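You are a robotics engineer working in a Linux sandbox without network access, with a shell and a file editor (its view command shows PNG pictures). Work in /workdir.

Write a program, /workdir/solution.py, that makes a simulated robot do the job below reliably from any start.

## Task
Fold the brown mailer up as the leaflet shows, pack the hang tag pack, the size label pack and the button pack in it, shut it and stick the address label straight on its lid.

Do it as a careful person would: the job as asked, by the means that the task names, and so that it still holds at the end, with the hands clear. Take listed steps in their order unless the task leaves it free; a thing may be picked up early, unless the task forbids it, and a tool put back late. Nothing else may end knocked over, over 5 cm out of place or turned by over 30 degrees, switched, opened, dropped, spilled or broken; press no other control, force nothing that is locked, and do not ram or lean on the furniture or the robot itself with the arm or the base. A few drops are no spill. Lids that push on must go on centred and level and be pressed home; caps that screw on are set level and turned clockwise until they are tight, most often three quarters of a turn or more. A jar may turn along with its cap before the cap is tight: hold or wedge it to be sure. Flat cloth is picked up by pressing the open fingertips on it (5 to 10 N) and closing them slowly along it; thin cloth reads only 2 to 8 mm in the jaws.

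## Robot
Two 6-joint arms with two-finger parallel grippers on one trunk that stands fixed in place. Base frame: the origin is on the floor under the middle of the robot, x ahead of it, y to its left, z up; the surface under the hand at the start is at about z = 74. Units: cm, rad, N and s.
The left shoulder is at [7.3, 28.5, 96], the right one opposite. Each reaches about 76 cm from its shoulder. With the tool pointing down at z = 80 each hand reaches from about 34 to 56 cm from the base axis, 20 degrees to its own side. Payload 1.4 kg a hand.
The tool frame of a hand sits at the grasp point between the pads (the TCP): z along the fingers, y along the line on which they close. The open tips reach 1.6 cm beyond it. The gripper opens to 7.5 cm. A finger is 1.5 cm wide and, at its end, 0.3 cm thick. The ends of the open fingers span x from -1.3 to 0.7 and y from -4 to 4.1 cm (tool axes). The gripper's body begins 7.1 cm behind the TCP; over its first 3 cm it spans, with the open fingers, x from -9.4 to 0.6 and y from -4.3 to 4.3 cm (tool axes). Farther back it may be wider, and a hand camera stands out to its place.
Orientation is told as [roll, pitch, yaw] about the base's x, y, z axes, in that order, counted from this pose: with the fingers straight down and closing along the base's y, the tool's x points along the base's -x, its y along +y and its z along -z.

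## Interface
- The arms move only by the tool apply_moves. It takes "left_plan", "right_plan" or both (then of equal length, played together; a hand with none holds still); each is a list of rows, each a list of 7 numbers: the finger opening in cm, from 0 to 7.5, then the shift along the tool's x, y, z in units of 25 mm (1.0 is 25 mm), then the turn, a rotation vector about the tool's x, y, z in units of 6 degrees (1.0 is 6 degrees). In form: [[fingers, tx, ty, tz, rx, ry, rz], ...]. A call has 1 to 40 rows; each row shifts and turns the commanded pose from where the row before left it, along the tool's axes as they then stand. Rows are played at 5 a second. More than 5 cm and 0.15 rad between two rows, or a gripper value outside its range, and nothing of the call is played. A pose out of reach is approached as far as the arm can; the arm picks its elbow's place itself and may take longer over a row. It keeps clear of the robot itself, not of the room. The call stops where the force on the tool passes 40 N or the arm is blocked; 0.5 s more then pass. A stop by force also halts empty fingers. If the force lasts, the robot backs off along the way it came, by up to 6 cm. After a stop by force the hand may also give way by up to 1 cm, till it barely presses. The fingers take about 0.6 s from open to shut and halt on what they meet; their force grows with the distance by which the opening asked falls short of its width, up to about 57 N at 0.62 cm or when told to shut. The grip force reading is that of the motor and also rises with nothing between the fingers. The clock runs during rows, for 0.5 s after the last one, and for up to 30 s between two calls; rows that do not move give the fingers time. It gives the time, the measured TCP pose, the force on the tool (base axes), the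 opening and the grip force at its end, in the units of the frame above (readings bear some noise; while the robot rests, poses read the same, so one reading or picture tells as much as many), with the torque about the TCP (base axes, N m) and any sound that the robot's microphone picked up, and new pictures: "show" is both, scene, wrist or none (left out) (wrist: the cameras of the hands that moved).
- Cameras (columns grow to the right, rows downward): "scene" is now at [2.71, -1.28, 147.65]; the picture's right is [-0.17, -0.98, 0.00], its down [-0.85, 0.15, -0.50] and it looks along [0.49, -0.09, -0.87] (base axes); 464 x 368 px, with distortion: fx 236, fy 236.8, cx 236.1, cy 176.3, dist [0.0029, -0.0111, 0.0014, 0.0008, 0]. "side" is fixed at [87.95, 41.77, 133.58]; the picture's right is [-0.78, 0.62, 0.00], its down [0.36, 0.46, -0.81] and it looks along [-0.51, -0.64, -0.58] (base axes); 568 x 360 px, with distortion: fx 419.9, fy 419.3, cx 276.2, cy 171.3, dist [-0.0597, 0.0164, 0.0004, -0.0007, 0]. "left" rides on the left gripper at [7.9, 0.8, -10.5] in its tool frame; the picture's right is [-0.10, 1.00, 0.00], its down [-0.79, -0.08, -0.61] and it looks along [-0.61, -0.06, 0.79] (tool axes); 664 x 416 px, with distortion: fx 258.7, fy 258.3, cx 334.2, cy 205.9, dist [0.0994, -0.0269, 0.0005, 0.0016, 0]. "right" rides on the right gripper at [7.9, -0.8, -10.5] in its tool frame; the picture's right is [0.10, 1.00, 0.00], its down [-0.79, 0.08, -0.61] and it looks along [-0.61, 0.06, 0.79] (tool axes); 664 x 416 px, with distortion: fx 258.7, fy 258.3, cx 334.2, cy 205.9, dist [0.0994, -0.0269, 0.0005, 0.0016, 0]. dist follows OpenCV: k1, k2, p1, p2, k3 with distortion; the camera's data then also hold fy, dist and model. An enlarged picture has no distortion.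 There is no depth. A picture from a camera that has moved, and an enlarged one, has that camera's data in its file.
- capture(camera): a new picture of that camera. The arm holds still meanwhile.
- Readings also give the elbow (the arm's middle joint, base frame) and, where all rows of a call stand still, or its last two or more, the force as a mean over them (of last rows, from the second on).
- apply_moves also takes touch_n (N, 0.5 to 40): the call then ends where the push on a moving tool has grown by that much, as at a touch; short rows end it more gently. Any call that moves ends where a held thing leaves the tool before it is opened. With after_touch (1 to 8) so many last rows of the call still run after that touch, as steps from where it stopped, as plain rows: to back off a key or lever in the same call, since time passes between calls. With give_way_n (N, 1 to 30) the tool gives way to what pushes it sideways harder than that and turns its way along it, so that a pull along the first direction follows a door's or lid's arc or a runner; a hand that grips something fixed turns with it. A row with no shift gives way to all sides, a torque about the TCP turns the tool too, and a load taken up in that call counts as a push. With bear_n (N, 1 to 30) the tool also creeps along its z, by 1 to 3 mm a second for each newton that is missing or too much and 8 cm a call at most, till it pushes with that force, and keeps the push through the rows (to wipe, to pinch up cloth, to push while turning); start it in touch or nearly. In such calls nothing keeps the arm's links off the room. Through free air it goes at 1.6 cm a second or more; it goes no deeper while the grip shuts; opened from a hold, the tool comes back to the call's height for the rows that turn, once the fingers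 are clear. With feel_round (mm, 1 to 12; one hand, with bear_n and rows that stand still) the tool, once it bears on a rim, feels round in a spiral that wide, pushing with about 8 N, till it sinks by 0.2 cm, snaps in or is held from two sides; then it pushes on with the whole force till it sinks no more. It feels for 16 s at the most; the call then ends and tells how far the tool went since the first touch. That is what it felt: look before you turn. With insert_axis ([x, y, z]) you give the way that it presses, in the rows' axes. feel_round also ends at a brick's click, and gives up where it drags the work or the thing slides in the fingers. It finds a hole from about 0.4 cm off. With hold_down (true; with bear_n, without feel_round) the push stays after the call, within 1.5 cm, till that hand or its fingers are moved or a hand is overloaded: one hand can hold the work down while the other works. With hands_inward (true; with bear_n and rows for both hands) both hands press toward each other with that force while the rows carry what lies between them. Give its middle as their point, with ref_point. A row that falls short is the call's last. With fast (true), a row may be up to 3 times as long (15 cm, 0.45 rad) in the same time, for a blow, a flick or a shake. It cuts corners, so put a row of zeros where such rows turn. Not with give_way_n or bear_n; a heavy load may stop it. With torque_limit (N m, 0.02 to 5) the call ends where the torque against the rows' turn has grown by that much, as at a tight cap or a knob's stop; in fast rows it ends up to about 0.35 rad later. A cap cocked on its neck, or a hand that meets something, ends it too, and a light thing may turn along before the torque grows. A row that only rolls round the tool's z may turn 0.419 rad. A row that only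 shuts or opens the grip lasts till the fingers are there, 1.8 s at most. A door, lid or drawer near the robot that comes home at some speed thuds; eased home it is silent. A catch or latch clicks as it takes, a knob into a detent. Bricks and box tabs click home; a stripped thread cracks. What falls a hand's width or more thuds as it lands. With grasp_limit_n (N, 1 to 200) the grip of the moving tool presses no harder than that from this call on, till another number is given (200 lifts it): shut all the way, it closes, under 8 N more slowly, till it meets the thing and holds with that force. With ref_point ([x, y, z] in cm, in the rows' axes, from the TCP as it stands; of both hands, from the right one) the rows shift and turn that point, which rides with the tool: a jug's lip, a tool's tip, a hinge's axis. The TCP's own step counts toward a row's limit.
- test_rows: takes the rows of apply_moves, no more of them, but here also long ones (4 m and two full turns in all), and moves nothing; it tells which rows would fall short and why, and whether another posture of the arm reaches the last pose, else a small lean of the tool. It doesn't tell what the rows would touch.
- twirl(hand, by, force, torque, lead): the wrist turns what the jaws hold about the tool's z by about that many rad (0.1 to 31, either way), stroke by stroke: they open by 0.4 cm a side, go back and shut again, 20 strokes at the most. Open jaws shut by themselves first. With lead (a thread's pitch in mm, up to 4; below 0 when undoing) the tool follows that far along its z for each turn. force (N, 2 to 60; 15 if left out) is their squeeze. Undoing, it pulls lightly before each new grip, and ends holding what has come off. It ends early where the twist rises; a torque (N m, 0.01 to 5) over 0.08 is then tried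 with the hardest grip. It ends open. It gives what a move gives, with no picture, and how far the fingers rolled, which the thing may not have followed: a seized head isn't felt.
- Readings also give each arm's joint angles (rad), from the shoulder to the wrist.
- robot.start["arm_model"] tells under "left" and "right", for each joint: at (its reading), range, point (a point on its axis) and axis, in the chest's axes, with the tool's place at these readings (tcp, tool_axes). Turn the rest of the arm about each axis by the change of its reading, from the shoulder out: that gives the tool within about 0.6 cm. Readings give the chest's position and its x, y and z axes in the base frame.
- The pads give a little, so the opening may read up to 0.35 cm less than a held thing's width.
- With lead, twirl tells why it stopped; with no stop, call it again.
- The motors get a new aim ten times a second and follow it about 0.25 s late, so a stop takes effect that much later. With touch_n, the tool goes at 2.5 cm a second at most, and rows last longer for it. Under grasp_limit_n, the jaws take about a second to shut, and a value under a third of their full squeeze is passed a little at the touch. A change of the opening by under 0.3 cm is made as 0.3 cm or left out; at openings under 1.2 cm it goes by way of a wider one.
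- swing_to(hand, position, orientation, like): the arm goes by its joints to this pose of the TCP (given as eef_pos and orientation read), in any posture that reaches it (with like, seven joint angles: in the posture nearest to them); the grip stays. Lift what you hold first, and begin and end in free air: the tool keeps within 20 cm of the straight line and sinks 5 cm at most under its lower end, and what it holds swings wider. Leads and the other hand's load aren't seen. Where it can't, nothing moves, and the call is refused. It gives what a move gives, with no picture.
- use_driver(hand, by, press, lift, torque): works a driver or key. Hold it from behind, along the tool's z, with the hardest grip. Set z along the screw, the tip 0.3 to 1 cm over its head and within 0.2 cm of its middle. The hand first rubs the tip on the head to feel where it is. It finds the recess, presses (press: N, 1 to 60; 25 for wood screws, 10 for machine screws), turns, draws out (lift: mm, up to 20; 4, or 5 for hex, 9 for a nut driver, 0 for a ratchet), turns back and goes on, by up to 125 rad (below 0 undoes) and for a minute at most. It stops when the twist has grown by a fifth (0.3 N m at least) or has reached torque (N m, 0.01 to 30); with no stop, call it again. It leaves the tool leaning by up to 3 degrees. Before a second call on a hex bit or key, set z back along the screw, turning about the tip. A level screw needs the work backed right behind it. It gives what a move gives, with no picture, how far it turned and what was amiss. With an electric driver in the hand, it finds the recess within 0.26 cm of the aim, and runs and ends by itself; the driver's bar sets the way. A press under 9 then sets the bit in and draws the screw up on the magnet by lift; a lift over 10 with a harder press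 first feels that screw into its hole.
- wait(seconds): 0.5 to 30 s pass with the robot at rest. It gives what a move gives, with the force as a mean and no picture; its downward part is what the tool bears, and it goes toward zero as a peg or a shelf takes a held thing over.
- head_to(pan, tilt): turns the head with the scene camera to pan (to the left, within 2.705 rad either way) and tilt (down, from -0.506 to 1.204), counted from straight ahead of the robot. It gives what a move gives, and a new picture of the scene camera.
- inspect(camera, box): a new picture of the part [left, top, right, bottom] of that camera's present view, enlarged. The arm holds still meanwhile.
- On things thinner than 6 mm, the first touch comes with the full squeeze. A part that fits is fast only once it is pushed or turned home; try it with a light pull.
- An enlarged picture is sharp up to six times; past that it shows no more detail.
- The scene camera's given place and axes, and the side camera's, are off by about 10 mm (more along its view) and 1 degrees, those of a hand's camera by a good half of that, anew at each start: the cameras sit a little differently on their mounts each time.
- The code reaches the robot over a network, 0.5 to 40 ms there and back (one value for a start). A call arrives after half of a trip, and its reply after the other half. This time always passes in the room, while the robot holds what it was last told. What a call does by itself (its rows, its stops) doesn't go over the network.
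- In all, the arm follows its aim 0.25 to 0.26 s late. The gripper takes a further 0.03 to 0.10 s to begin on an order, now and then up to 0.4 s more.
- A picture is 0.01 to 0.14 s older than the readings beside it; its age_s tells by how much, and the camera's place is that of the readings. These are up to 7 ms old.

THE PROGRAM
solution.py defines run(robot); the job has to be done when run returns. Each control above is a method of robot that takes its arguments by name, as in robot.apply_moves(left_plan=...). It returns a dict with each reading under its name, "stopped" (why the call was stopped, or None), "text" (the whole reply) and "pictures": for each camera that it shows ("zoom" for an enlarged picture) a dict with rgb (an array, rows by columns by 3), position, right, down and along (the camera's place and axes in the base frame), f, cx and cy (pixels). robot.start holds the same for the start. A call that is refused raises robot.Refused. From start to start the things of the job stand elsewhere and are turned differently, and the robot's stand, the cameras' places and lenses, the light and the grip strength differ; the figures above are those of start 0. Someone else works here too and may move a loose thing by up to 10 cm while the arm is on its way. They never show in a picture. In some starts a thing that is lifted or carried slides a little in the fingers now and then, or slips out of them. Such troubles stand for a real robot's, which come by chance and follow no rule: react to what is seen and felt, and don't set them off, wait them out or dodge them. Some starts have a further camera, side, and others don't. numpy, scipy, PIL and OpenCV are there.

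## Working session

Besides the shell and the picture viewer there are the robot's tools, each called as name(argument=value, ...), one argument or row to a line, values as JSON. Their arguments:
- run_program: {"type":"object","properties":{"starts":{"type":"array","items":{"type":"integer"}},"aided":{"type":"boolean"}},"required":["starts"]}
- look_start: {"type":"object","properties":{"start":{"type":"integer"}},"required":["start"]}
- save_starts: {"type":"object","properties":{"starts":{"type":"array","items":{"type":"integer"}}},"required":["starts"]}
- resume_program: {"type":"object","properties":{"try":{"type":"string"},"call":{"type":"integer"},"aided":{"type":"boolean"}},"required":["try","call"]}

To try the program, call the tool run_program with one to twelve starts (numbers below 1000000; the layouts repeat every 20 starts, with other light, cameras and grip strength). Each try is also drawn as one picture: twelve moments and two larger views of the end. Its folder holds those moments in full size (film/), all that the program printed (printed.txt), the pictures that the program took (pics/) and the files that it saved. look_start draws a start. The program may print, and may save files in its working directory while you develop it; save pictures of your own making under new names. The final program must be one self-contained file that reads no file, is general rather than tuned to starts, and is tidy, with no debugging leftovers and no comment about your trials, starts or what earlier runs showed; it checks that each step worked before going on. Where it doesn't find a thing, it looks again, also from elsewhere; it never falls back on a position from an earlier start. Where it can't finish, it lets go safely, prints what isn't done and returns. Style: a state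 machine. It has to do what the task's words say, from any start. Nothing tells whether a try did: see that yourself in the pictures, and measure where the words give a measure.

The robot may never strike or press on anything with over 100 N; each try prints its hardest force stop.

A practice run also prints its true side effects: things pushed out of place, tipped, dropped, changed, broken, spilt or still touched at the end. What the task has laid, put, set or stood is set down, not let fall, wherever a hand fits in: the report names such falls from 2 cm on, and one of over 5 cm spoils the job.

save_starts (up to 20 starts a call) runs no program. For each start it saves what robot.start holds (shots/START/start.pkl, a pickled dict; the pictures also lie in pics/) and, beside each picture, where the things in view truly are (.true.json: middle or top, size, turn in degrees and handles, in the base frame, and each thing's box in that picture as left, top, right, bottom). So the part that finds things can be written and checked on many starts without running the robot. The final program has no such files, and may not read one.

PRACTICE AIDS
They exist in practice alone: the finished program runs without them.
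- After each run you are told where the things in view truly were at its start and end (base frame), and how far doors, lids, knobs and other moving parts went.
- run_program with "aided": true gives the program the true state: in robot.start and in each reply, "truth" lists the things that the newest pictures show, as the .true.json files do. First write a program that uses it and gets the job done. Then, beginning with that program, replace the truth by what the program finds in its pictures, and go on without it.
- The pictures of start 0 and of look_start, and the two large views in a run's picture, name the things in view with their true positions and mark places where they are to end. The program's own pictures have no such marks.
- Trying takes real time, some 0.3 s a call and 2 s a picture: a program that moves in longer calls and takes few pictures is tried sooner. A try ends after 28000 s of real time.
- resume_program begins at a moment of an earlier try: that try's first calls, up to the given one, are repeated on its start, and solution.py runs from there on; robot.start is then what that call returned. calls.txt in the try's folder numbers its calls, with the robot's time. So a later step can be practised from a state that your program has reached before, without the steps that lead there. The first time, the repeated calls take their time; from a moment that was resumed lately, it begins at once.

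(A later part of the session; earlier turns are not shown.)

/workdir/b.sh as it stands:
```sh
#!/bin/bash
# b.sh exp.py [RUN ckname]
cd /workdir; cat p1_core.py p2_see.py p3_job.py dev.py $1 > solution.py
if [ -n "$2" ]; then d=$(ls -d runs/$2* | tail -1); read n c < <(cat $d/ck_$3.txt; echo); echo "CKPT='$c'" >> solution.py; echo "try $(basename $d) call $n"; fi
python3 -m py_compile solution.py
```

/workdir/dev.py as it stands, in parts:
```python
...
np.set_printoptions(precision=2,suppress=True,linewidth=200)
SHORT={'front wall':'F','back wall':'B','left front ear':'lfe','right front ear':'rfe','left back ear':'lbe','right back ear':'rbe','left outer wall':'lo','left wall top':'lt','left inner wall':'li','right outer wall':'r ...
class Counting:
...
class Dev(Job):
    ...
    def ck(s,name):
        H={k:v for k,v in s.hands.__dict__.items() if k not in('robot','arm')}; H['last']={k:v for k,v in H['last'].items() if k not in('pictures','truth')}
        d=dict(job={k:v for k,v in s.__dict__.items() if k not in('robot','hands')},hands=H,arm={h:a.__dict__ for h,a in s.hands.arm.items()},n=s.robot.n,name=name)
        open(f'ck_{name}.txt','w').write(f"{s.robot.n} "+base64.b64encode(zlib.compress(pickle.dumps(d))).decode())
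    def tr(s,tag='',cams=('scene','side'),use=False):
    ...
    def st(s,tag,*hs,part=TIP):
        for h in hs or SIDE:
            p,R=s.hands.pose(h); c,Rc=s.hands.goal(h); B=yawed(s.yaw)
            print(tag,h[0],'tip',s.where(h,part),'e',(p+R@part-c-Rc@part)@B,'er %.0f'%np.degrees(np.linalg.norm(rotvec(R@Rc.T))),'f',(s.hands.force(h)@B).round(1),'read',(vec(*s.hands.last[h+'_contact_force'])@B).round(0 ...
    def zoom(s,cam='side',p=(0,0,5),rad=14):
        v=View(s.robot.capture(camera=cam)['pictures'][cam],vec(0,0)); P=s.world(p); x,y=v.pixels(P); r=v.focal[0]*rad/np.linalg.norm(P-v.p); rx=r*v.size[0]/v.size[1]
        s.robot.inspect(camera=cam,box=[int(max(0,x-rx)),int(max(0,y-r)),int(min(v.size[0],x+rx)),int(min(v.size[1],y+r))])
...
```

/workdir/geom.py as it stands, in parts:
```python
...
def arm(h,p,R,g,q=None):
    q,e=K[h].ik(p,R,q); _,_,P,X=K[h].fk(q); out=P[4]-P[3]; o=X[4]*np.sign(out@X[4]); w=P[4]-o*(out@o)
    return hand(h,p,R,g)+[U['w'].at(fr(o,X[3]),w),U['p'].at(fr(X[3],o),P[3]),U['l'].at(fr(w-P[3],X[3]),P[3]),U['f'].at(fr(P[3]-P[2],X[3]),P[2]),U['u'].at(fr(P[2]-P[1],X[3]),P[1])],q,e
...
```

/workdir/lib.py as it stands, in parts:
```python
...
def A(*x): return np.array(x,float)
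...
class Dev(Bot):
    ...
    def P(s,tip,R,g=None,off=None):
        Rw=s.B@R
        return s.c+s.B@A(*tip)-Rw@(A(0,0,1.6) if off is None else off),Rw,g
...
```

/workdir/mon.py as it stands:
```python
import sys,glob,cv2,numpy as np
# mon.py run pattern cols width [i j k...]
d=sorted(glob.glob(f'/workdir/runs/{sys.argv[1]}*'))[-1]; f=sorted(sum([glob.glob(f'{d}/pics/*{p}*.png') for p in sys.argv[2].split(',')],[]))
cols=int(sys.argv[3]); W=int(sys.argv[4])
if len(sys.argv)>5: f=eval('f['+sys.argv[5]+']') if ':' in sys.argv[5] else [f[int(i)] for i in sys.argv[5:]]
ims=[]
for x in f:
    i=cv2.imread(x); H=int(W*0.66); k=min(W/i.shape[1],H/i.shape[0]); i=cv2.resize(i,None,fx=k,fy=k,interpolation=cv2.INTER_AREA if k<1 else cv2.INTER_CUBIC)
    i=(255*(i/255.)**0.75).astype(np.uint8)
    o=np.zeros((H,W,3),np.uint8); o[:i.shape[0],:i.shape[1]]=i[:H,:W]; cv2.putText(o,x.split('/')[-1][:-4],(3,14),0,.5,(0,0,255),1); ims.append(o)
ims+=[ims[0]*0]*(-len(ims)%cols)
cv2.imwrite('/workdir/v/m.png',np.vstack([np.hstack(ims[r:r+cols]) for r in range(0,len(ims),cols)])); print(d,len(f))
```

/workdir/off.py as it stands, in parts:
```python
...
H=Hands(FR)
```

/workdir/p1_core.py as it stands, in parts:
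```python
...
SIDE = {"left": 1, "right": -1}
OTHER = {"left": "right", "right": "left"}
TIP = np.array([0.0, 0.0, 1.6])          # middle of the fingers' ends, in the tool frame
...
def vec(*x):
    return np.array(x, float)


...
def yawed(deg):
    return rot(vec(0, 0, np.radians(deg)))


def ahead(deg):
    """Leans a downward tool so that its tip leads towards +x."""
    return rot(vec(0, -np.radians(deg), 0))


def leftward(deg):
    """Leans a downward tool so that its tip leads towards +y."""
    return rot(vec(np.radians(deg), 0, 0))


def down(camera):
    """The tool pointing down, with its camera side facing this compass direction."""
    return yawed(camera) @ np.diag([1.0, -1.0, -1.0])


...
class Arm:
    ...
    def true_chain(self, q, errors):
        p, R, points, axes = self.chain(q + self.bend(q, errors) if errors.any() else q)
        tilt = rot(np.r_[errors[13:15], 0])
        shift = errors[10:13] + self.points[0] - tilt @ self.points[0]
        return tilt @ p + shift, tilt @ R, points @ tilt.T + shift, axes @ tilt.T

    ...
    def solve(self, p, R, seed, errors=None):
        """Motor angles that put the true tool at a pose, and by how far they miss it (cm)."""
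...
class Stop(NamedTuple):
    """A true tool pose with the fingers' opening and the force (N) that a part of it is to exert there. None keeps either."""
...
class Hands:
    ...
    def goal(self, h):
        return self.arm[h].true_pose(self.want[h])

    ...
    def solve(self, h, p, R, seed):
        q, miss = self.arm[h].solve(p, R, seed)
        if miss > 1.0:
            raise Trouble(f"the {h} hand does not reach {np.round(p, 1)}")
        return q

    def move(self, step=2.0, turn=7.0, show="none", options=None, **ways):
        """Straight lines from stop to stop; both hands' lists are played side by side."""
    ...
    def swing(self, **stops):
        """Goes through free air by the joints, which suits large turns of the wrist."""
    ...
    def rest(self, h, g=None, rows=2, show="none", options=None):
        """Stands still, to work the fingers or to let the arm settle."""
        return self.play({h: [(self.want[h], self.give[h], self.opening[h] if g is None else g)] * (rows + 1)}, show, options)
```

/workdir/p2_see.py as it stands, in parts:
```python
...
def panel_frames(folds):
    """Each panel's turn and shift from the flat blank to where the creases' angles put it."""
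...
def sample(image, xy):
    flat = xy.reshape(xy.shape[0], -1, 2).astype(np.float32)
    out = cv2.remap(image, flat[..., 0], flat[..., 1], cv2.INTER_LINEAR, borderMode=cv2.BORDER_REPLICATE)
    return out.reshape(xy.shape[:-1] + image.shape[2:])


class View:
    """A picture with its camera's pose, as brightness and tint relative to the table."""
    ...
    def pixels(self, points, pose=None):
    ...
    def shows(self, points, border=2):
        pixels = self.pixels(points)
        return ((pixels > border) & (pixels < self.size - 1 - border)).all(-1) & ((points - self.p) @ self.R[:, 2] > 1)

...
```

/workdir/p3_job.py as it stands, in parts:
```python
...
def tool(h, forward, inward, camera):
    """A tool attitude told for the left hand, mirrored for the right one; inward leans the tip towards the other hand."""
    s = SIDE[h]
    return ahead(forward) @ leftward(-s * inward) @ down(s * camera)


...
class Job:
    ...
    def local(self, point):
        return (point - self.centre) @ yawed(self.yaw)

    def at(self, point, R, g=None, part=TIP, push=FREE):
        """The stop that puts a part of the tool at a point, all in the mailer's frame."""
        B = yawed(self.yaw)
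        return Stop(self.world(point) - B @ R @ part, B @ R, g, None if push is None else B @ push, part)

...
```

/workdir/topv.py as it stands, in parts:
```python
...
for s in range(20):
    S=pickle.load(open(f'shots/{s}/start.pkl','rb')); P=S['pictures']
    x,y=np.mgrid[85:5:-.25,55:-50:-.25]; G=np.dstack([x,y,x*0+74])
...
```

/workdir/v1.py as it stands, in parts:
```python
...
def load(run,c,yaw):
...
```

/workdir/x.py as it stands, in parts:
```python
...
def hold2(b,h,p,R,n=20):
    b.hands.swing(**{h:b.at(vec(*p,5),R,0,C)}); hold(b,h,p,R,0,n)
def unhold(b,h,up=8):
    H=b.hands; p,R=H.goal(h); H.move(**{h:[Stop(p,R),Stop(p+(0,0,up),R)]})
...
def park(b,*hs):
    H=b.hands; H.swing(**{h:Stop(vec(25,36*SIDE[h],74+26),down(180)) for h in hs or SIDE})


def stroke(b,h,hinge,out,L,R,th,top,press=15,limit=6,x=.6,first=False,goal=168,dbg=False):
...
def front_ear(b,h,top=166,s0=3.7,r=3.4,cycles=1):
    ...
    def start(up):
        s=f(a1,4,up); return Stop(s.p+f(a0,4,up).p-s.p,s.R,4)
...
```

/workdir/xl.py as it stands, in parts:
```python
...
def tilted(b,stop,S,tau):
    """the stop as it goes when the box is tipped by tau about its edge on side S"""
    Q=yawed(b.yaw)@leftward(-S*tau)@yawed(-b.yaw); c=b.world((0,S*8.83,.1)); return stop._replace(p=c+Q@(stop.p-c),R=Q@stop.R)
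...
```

View /workdir/v/m.png

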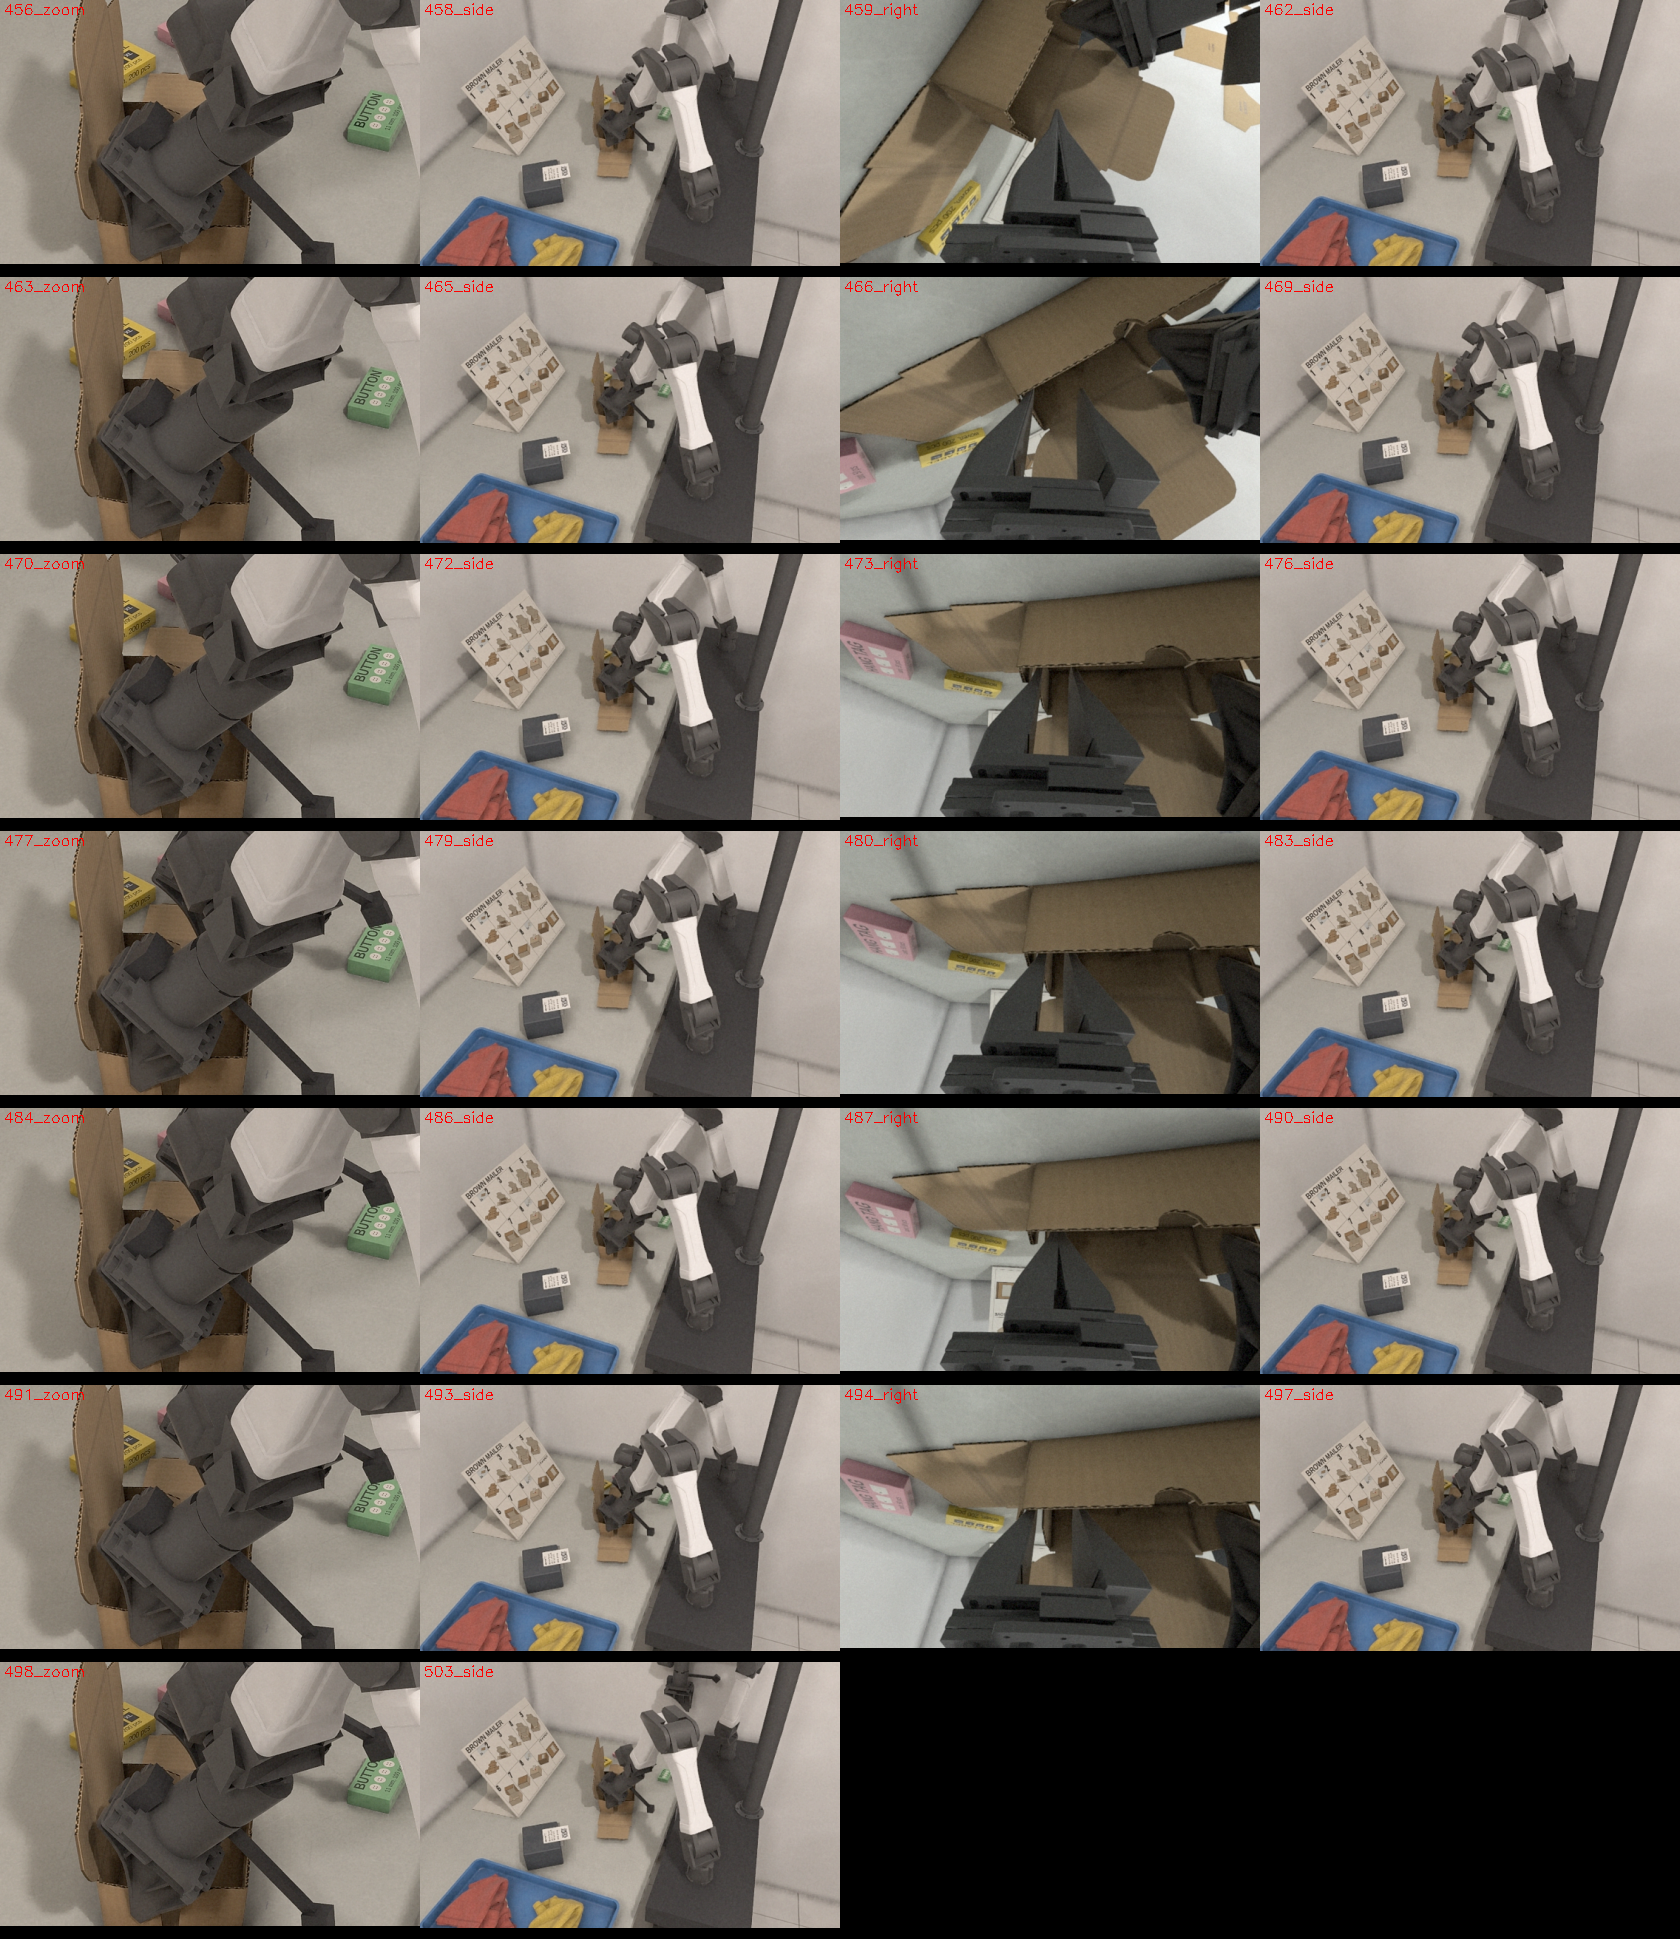

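```bash
cd /workdir && python3 mon.py 063 zoom,right,side,scene 3 560 -45:-36; cat ck2.py off.py; cat geom.py | head -80
```

```text
/workdir/runs/063_start9 9
# pose checker with the new names
from off import *
import geom, chk as _c
from geom import sheet
LONG={'F':'front','B':'back','lid':'lid','tk':'tuck'}
for a,b in(('l','left'),('r','right')):
    for c,d in(('fe','front ear'),('be','back ear'),('o','outer'),('t','top'),('i','inner'),('w','wing')): LONG[a+c]=b+' '+d
def on(panel,pt,ang):
    f={n:0 for n in PANELS}; f.update({LONG[k]:v for k,v in ang.items()}); R,t=panel_frames(f)[LONG.get(panel,panel)]; return R@vec(*pt)+t
chk=_c.chk
def aim(h,az,el,roll=0):
    """told for the left hand: pointing to compass az, el below the horizon, camera on top at roll 0; roll>0 turns camera to the pointing direction's left"""
    s=SIDE[h]; return yawed(s*az)@ahead(90-el)@down(s*roll)
import pickle
exec(open('/workdir/p1_core.py').read()); exec(open('/workdir/p2_see.py').read()); exec(open('/workdir/p3_job.py').read())
np.set_printoptions(precision=2,suppress=True,linewidth=200)
S=pickle.load(open('/workdir/shots/9/start.pkl','rb'))
class FR: start=S
H=Hands(FR)
import numpy as np, cv2, pickle
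from scipy.spatial import ConvexHull
from scipy.spatial.transform import Rotation as Rot
from kin import Kin
def A(*x): return np.array(x,float)
def rv(v): return Rot.from_rotvec(v).as_matrix()
def mir(p): return p+[(u,-v) for u,v in p[::-1]]
PANELS={'base':(None,None,None,mir([(-5.67,8.83),(5.67,8.83)])),
 'F':('base',(-5.67,0),(0,1),mir([(-11.85,8.5),(-5.67,8.5)])),
 'B':('base',(5.67,0),(0,-1),mir([(5.67,8.5),(11.97,8.5)])),
 'lid':('B',(11.97,0),(0,-1),mir([(11.97,7.66),(22.95,7.66)])),
 'tk':('lid',(22.95,0),(0,-1),mir([(22.95,7.25),(26.2,7.25),(27.2,6.9),(28.1,6.),(28.45,5.)]))}
for n,s in(('l',1),('r',-1)):
    f=lambda p:[(u,s*v) for u,v in p]
    PANELS[n+'fe']=('F',(0,s*8.5),(s,0),f([(-6,8.5),(-6,13.55),(-10.1,13.55),(-11.6,11.2),(-11.7,8.5)]))
    PANELS[n+'be']=('B',(0,s*8.5),(s,0),f([(6,8.5),(6,13.55),(10.1,13.55),(11.6,11.2),(11.7,8.5)]))
    PANELS[n+'o']=('base',(0,s*8.83),(s,0),f([(-5.75,8.83),(-5.75,15.14),(5.75,15.14),(5.75,8.83)]))
    PANELS[n+'t']=(n+'o',(0,s*15.14),(s,0),f([(-5.5,15.14),(-5.5,15.81),(5.5,15.81),(5.5,15.14)]))
    PANELS[n+'i']=(n+'t',(0,s*15.81),(s,0),f([(-5.3,15.81),(-5.3,21.9),(5.3,21.9),(5.3,15.81)]))
    PANELS[n+'w']=('lid',(0,s*7.66),(s,0),f([(12.1,7.66),(12.6,9.4),(13.3,10.4),(15,12),(16.7,12.95),(20.3,12.95),(22.25,7.66)]))
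def box_frames(ang):
    F={}
    for n,(par,pt,ax,_) in PANELS.items():
        if par is None: F[n]=(np.eye(3),np.zeros(3)); continue
        R=rv(A(*ax,0)*np.radians(ang.get(n,0))); p=A(*pt,.15); Rp,tp=F[par]
        F[n]=(Rp@R,tp+Rp@(p-R@p))
    return F
class Cvx:
    def __init__(s,V,name='',ds=.6):
        s.name=name; V=np.array(V,float); h=ConvexHull(V); s.V=V; s.T=h.simplices; s.E=h.equations; S=[V]
        for t in V[h.simplices]:
            n=int(max(np.linalg.norm(t-np.roll(t,1,0),axis=1))/ds)+1; i,j=np.triu_indices(n+1); w=np.c_[i,j-i,n-j]/n; S.append(w@t)
        S=np.vstack(S); s.S=S[np.unique(np.round(S/(ds*.5)),axis=0,return_index=True)[1]]
    def at(s,R,t):
        o=object.__new__(Cvx); o.name=s.name; o.T=s.T; o.V=s.V@R.T+t; o.S=s.S@R.T+t; n=s.E[:,:3]@R.T; o.E=np.c_[n,s.E[:,3]-n@t]; return o
def cd(a,b,far=4):
    gap=np.linalg.norm(np.maximum(0,np.maximum(a.V.min(0)-b.V.max(0),b.V.min(0)-a.V.max(0))))
    if gap>far: return gap
    f=lambda a,b:(a.S@b.E[:,:3].T+b.E[:,3]).max(1).min()
    x,y=f(a,b),f(b,a)
    if min(x,y)<=0: return min(x,y)
    from scipy.spatial import cKDTree
    return max(gap,min(x,y),cKDTree(a.S).query(b.S)[0].min()-.25)
def dist(As,Bs,far=4): return min((cd(a,b,far),a.name,b.name) for a in As for b in Bs)
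def boxv(x,y,z): return [(a,b,c) for a in x for b in y for c in z]
def cyl(p,q,r,n=10):
    p,q=A(*p),A(*q); z=(q-p)/np.linalg.norm(q-p); x=np.cross(z,(.3,.5,.81)); x/=np.linalg.norm(x); y=np.cross(z,x)
    return [e+r*(x*np.cos(t)+y*np.sin(t)) for e in(p,q) for t in np.arange(n)*2*np.pi/n]
PC={n:Cvx([(u,v,z) for u,v in P[3] for z in(0,.3)],n,.5) for n,P in PANELS.items()}
def box(ang,c=(0,0,0),B=np.eye(3)):
    return [PC[n].at(B@R,B@t+c) for n,(R,t) in box_frames(ang).items()]
FING={}
for s in(1,-1):
    FING[s]=[Cvx([(x,s*y,z) for z,xs,ys in((1.6,(-.55,.65),(0,.24)),(-1.2,(-3,.65),(0,.75))) for x in xs for y in ys],'tip',.3),
      Cvx([(x,s*y,z) for z,xs,ys in((-1.2,(-3,.65),(0,.75)),(-4.5,(-6.2,.65),(.3,2.15)),(-5.7,(-7.5,.65),(.4,2.7))) for x in xs for y in ys],'fin'),
      Cvx(boxv((-9.4,.65),(s*.4,s*2.7),(-6.9,-5.7)),'mount')]
BODY=[Cvx(boxv((-9.2,.6),(-4.4,4.4),(-8.9,-6.9)),'body',1),Cvx(cyl((-4.3,0,-8.9),(-4.3,0,-15),3),'motor',1),Cvx(boxv((-9.3,-7.3),(-1.7,1.7),(-11,-9)),'conn',1)]
CAM={h:[Cvx([A(8.6,s*.85,-11.6)+rv((0,-.65,0))@v for v in np.array(boxv(*[(-1.1,1.1)]*3))],'cam'),Cvx(cyl((-1.3,0,-11.8),(8,s*.85,-11.8),.5,4),'stalk')] for h,s in(('left',1),('right',-1))}
def hand(h,p,R,g):
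    return [f.at(R,p+R[:,1]*s*g/2) for s in(1,-1) for f in FING[s]]+[b.at(R,p) for b in BODY+CAM[h]]
_S=pickle.load(open('/workdir/shots/12/start.pkl','rb')); K={h:Kin(_S['arm_model'][h]) for h in('left','right')}
U={'w':Cvx(cyl((0,0,-3),(0,0,9.5),3.),'wrist5',1.2),'p':Cvx(cyl((0,0,-4),(0,0,4),3.5),'wrist4',1.2),'l':Cvx(boxv((-3,3),(-3.3,3.3),(0,7.4)),'link4',1.2),'f':Cvx(cyl((0,0,0),(0,0,25),3.4),'fore',1.5),'u':Cvx(cyl((0,0,0),(0,0,26),3.6),'upper',1.5)}
def fr(z,y):
    z=z/np.linalg.norm(z); y=y-z*(y@z); y/=np.linalg.norm(y); return np.c_[np.cross(y,z),y,z]
def arm(h,p,R,g,q=None):
    q,e=K[h].ik(p,R,q); _,_,P,X=K[h].fk(q); out=P[4]-P[3]; o=X[4]*np.sign(out@X[4]); w=P[4]-o*(out@o)
    return hand(h,p,R,g)+[U['w'].at(fr(o,X[3]),w),U['p'].at(fr(X[3],o),P[3]),U['l'].at(fr(w-P[3],X[3]),P[3]),U['f'].at(fr(P[3]-P[2],X[3]),P[2]),U['u'].at(fr(P[2]-P[1],X[3]),P[1])],q,e
PLAT=[Cvx(boxv((-8,15.5),(-43,45),(78,86.3)),'platform',2)]
def render(groups,c,az,el,span=40,W=420,H=340):
    az,el=np.radians([az,el]); f=-A(np.cos(el)*np.cos(az),np.cos(el)*np.sin(az),np.sin(el)); r=A(-np.sin(az),np.cos(az),0); d=np.cross(f,r)
    im=np.full((H,W,3),235,np.uint8); Z=np.full((H,W),1e9); yy,xx=np.mgrid[:H,:W]; k=W/span
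    for parts,col in groups:
        for o in parts:
            P=(o.V-c)@np.c_[r,d,f]*k+(W/2,H/2,0)
            for t,e in zip(o.T,o.E):
                if e[:3]@f>-1e-3: continue
                T=P[t]; x0,y0=np.maximum(0,np.floor(T[:,:2].min(0))).astype(int); x1,y1=np.minimum((W,H),np.ceil(T[:,:2].max(0))+1).astype(int)
                if x1<=x0 or y1<=y0: continue
                M=np.c_[T[:,:2],np.ones(3)]
                if abs(np.linalg.det(M))<1e-3: continue
```

View /workdir/v/m.png

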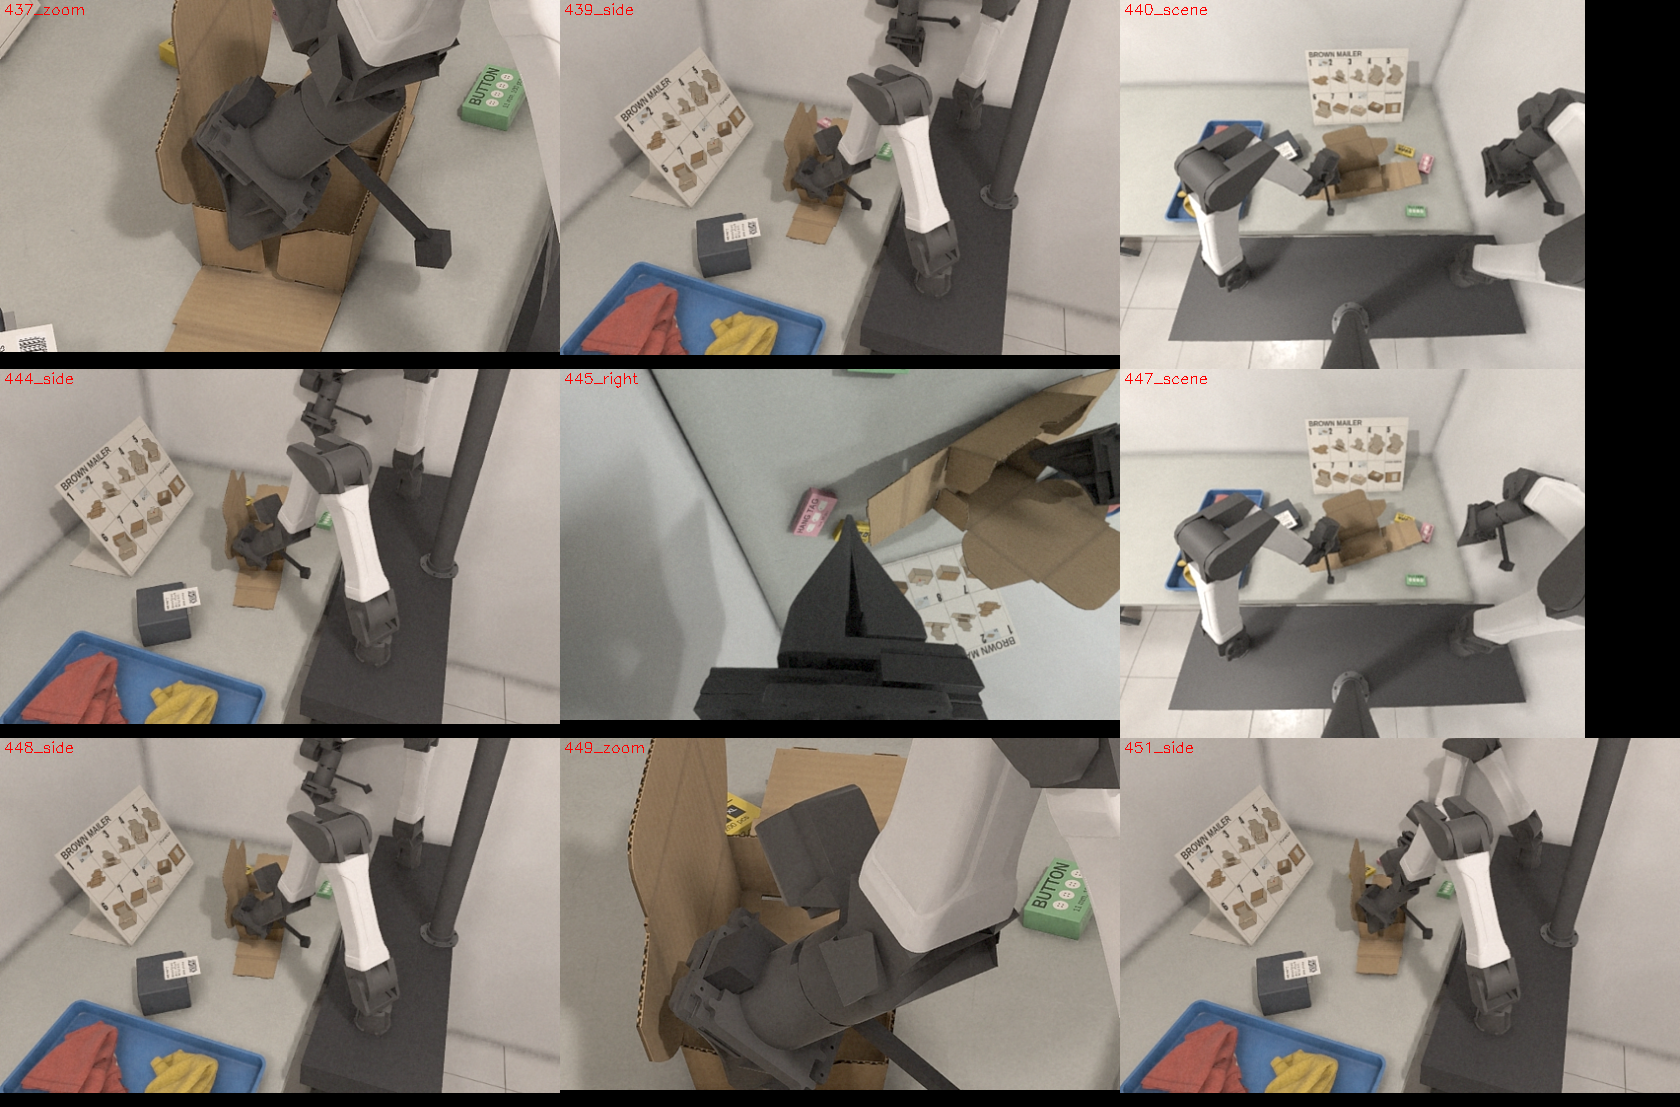

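```bash
cd /workdir && cat topv.py; cat tab.py; python3 - <<'E'
from off import *
ims=[]
for n in range(20):
    S=pickle.load(open(f'shots/{n}/start.pkl','rb')); v=View(S['pictures']['scene'],vec(0,0))
    g=np.mgrid[90:5:-0.4,55:-75:-0.4].transpose(1,2,0); P=np.dstack([g,np.full(g.shape[:2],74.)])
    im=(sample(v.rgb,v.pixels(P))*v.shows(P)[...,None])[...,::-1].copy()
    for y in(-40,-50,-60,0,20): x=int((55-y)/.4); cv2.line(im,(x,0),(x,12),(0,0,255),1); cv2.line(im,(x,200),(x,212),(0,0,255),1)
    cv2.putText(im,str(n),(3,14),0,.5,(0,0,255),1); ims.append(im)
cv2.imwrite('v/t.png',np.vstack([np.hstack(ims[r:r+5]) for r in range(0,20,5)]))
E
```

```text
from off import *
ims=[]
for s in range(20):
    S=pickle.load(open(f'shots/{s}/start.pkl','rb')); P=S['pictures']
    x,y=np.mgrid[85:5:-.25,55:-50:-.25]; G=np.dstack([x,y,x*0+74])
    v=View(P['scene'],vec(0,0)); im=sample(v.rgb,v.pixels(G))*v.shows(G)[...,None]
    im=(255*(im/im.max())**.8).astype(np.uint8)[...,::-1].copy()
    for xx in(20,40,60,80): cv2.line(im,(0,int((85-xx)*4)),(420,int((85-xx)*4)),(255,0,0),1)
    for yy in(-40,-20,0,20,40): cv2.line(im,(int((55-yy)*4),0),(int((55-yy)*4),320),(255,0,0),1)
    cv2.putText(im,str(s),(3,20),0,.7,(0,0,255),2); ims.append(im)
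cv2.imwrite('v/g.png',np.vstack([np.hstack(ims[i:i+4]) for i in range(0,20,4)]))
import json,pickle,glob
for i in range(20):
    T={}
    for f in glob.glob(f'shots/{i}/pics/*.true.json'):
        for t in json.load(open(f))['things']: T[t['name']]=t
    s=pickle.load(open(f'shots/{i}/start.pkl','rb'))
    o=f'{i:2d} '
    for n in ['brown mailer','hang tag pack','size label pack','button pack','address label']:
        t=T.get(n)
        o+= f"| {t['centre']} {t['yaw']:.0f} " if t else '| - '
    print(o, T['brown mailer']['size'], [T[n]['size'] for n in ['hang tag pack','size label pack','button pack'] if n in T] if i<3 else '', list(s['pictures']) if len(s['pictures'])<4 else '')
    if i in(12,): print(sorted(T))
```

View /workdir/v/t.png

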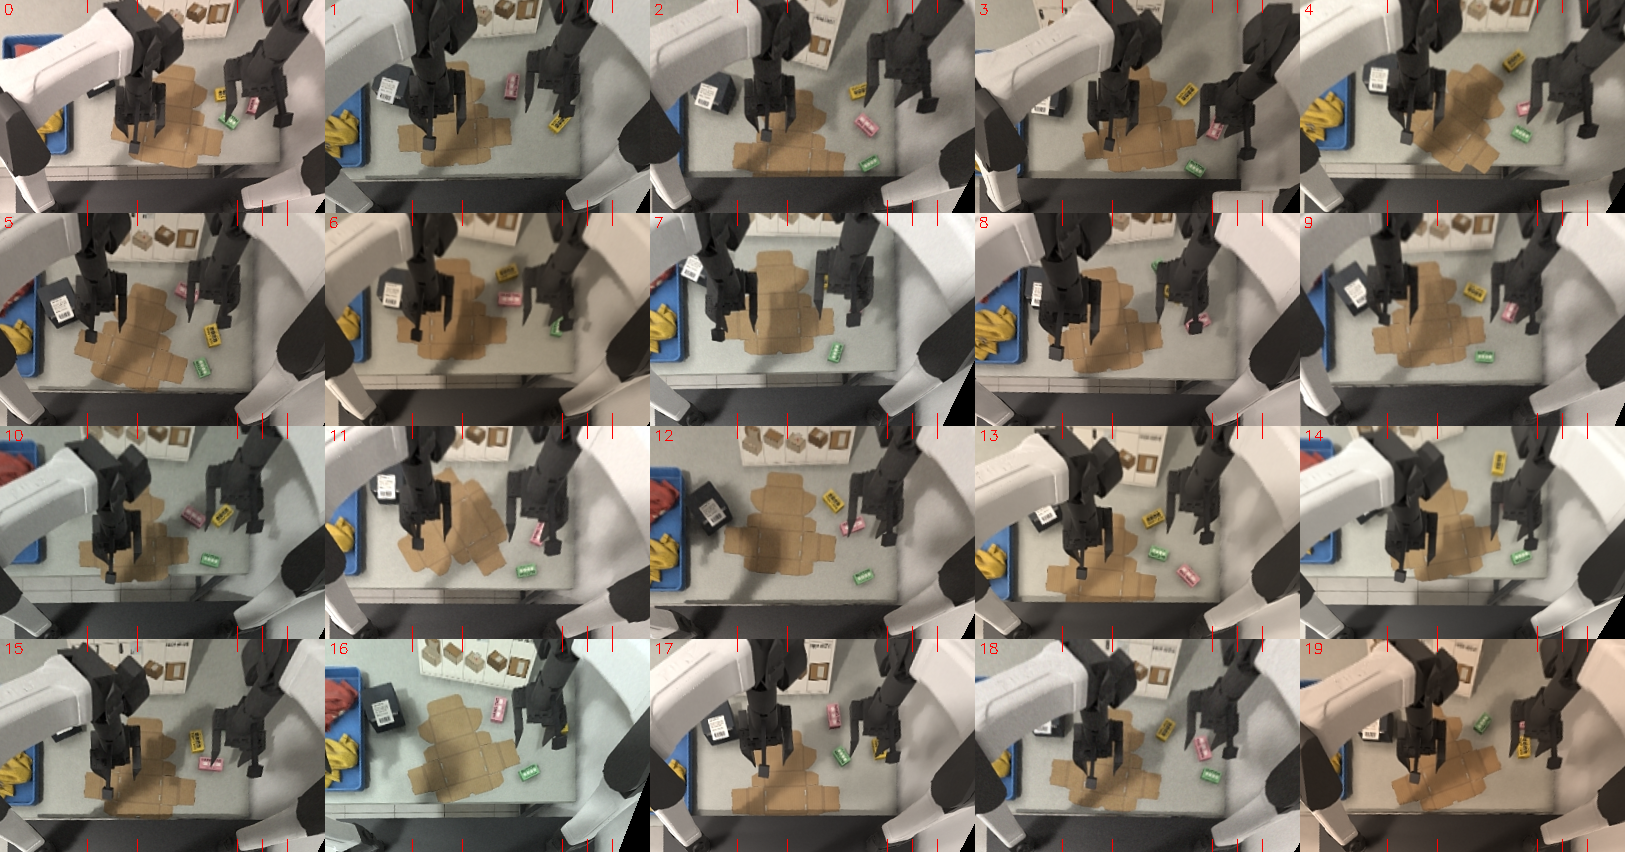

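```bash
cd /workdir
cat chk.py; cat > t.py <<'E'
from ck2 import *
import base64,zlib
d=pickle.loads(zlib.decompress(base64.b64decode(open('runs/063_start9/ck_B.txt').read().split()[1])))
J=object.__new__(Job); J.__dict__.update(d['job']); A=H.arm['right']; A.__dict__.update(d['arm']['right'])
exec(open('xl.py').read().replace('LONG={','LONG={'))
q0=d['hands']['want']['right']; b=J; S=-1
Q,t=panel_frames(b.folds)['right inner']
s=b.at(vec(.3,-18.5,-1.6),leftward(68)@ahead(28)@down(180),0,vec(.6,.2,1.6)); s=tilted(b,s,1,18); s=s._replace(p=s.p+yawed(b.yaw)@vec(0,-6,6))
q1=A.solve(s.p,s.R,q0)[0]
for k in np.linspace(0,1,11):
    q=q0+k*(q1-q0); p,R,P,X=A.true_chain(q,A.errors); parts,_,_=geom.arm('right',p,R,0)
    print(k.round(1),b.local(p+R@TIP),min((o.V[:,1].min().round(1),o.name) for o in parts),P[3],P[4])
E
python3 t.py
```

```text
from geom import *
import geom
from lib import *
def chk(tag,ang,L=None,R=None,c=(39,0,74),yaw=0,ims=None,views=((200,25),(270,10)),skip=()):
    c=A(*c); B=Rz(yaw); bx=box(ang,c,B); o=tag; P={}; g=[(bx,(90,150,215))]
    for h,T,col in(('left',L,(230,150,110)),('right',R,(120,200,120))):
        if T is None: continue
        tip,Rr,gg=T; Rw=B@Rr; P[h],q,e=arm(h,c+B@A(*tip)-Rw@A(0,0,1.6),Rw,gg); g.append((P[h],col))
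        m=np.minimum(q-K[h].lim[:,0],K[h].lim[:,1]-q); d=dist([p for p in P[h] if p.name!='tip'],[b for b in bx if b.name not in skip])
        zt=min(p.V[:,2].min() for p in P[h] if p.name not in('tip','fin'))-74
        o+=f' | {h[0]} ik{e:.1f} j{m.argmin()}:{m.min():.2f} box{d[0]:.1f}({d[1]},{d[2]}) pl{dist(P[h],PLAT)[0]:.1f} z{zt:.1f}'
    if len(P)==2: d=dist(P['left'],P['right']); o+=f' | LR {d[0]:.1f}({d[1]},{d[2]})'
    print(o)
    if ims is not None:
        for az,el in views: ims.append(render(g,c+(0,0,10),az,el,span=55))
0.0 [-17.12 -32.03  24.4 ] (np.float64(-41.2), 'wrist5') [ 29.4  -35.98 124.02] [ 33.19 -37.13 116.63]
0.1 [-14.64 -31.17  22.63] (np.float64(-41.9), 'wrist5') [ 30.68 -36.53 122.38] [ 34.64 -37.76 115.09]
0.2 [-12.26 -30.29  21.  ] (np.float64(-42.5), 'wrist5') [ 31.84 -37.07 120.68] [ 35.97 -38.38 113.5 ]
0.3 [-10.   -29.42  19.5 ] (np.float64(-43.1), 'wrist5') [ 32.88 -37.58 118.93] [ 37.18 -38.97 111.86]
0.4 [ -7.88 -28.56  18.15] (np.float64(-43.8), 'wrist5') [ 33.8  -38.06 117.12] [ 38.27 -39.54 110.18]
0.5 [ -5.92 -27.72  16.94] (np.float64(-44.3), 'wrist5') [ 34.6  -38.52 115.28] [ 39.23 -40.08 108.46]
0.6 [ -4.14 -26.91  15.88] (np.float64(-44.9), 'wrist5') [ 35.28 -38.95 113.41] [ 40.07 -40.6  106.72]
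0.7 [ -2.56 -26.13  14.96] (np.float64(-45.4), 'wrist5') [ 35.84 -39.35 111.51] [ 40.79 -41.08 104.97]
0.8 [ -1.2  -25.38  14.17] (np.float64(-45.8), 'wrist5') [ 36.28 -39.72 109.6 ] [ 41.39 -41.53 103.2 ]
0.9 [ -0.06 -24.68  13.5 ] (np.float64(-46.2), 'wrist5') [ 36.6  -40.04 107.68] [ 41.86 -41.95 101.43]
1.0 [  0.83 -24.03  12.96] (np.float64(-46.7), 'wrist5') [ 36.81 -40.34 105.77] [ 42.22 -42.33  99.67]
```

```bash
cd /workdir && python3 - <<'E'
s=open('xl.py').read()
s=s.replace("vec(25,36*SIDE[h],74+26)","vec(25,31*SIDE[h],74+26)")
s+='''
def inner_strokes(b,h,u=-1,lam=22,top=36,until=44,dbg=False):
    S=SIDE[h]; first=True; H=b.hands
    for i in range(5):
        th=b.folds[h+' top']+b.folds[h+' inner']
        if th>until: break
        stroke(b,h,(u,S*15.45),(0,S),6.3,ahead(lam)@down(180),th,top,limit=5,first=first,goal=135,dbg=dbg); first=False; b.tr('rest',[h,'scene','side'],True)
    p,R=H.goal(h); H.move(**{h:Stop(p+(0,0,8),R)})
def lift_outer(b,h,lam=15,r=3.6,end=90,dbg=False):
    H=b.hands; S=SIDE[h]; o=OTHER[h]; name=h+' inner'
    hold2(b,o,(0,-S*3),tool(o,10,25,180),15)
    I0=b.folds[h+' top']+b.folds[name]; k=b.folds[h+' top']/I0
    def f(O,I,g=None,up=0,load=0):
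        Q,t=panel_frames({**b.folds,h+' outer':O,h+' top':k*I,name:(1-k)*I})[name]; R=leftward(-S*(90-O-I))@ahead(lam)@down(180)
        n=panel_frames({**b.folds,h+' outer':O})[h+' outer'][0][:,2]
        return b.at(Q@vec(0,S*(15.81+r),.15)+t-up*R[:,2],R,g,C,load*n*.255*min(O,.4*O+9.6)/6.5)
    I1=max(I0,55); s=f(0,I0,4); s1=f(0,I1,4); s=Stop(s.p+s.R@C-s1.R@C,s1.R,4)
    H.swing(**{h:s._replace(p=s.p-5*s.R[:,2])}); H.move(**{h:s}); b.st('in',h,part=C); b.tr('',[h])
    H.move(**{h:[f(0,I1,3),f(0,I1,0)]}); H.rest(h,0,2); b.st('shut',h,part=C)
    Is=lambda O:np.interp(O,[0,40,90],[I1,I1,25])
    H.move(**{h:[f(O,Is(O),load=1) for O in list(np.arange(10,end,10))+[end,end]]}); b.st('top',h,part=C); b.tr('',[h,'side',o])
    H.move(**{h:[f(O,I) for O,I in((75,28),(60,32),(46,36))]}); H.rest(h,3,1); H.move(**{h:f(46,36,3,7)}); unhold(b,o); b.tr('rest',[h,o,'side','scene'],True)
'''
open('xl.py','w').write(s)
E
cat > x1.py <<'E'
def run(robot):
    b=Dev(robot); H=b.hands; park(b); b.tr('',['scene','side','left','right'],True)
    inner_strokes(b,'right'); park(b,'right'); inner_strokes(b,'left'); park(b,'left'); b.ck('I'); b.zoom()
    for h in SIDE: front_ear(b,h); park(b)
    b.ck('fe')
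    for h in('right','left'): lift_outer(b,h); park(b)
    b.tr('',['scene','side','left','right'],True); b.ck('O'); b.zoom()
E
cat xl.py x1.py > x.py; ./b.sh x.py 060 F
```

```text
try 060_start9 call 309
```

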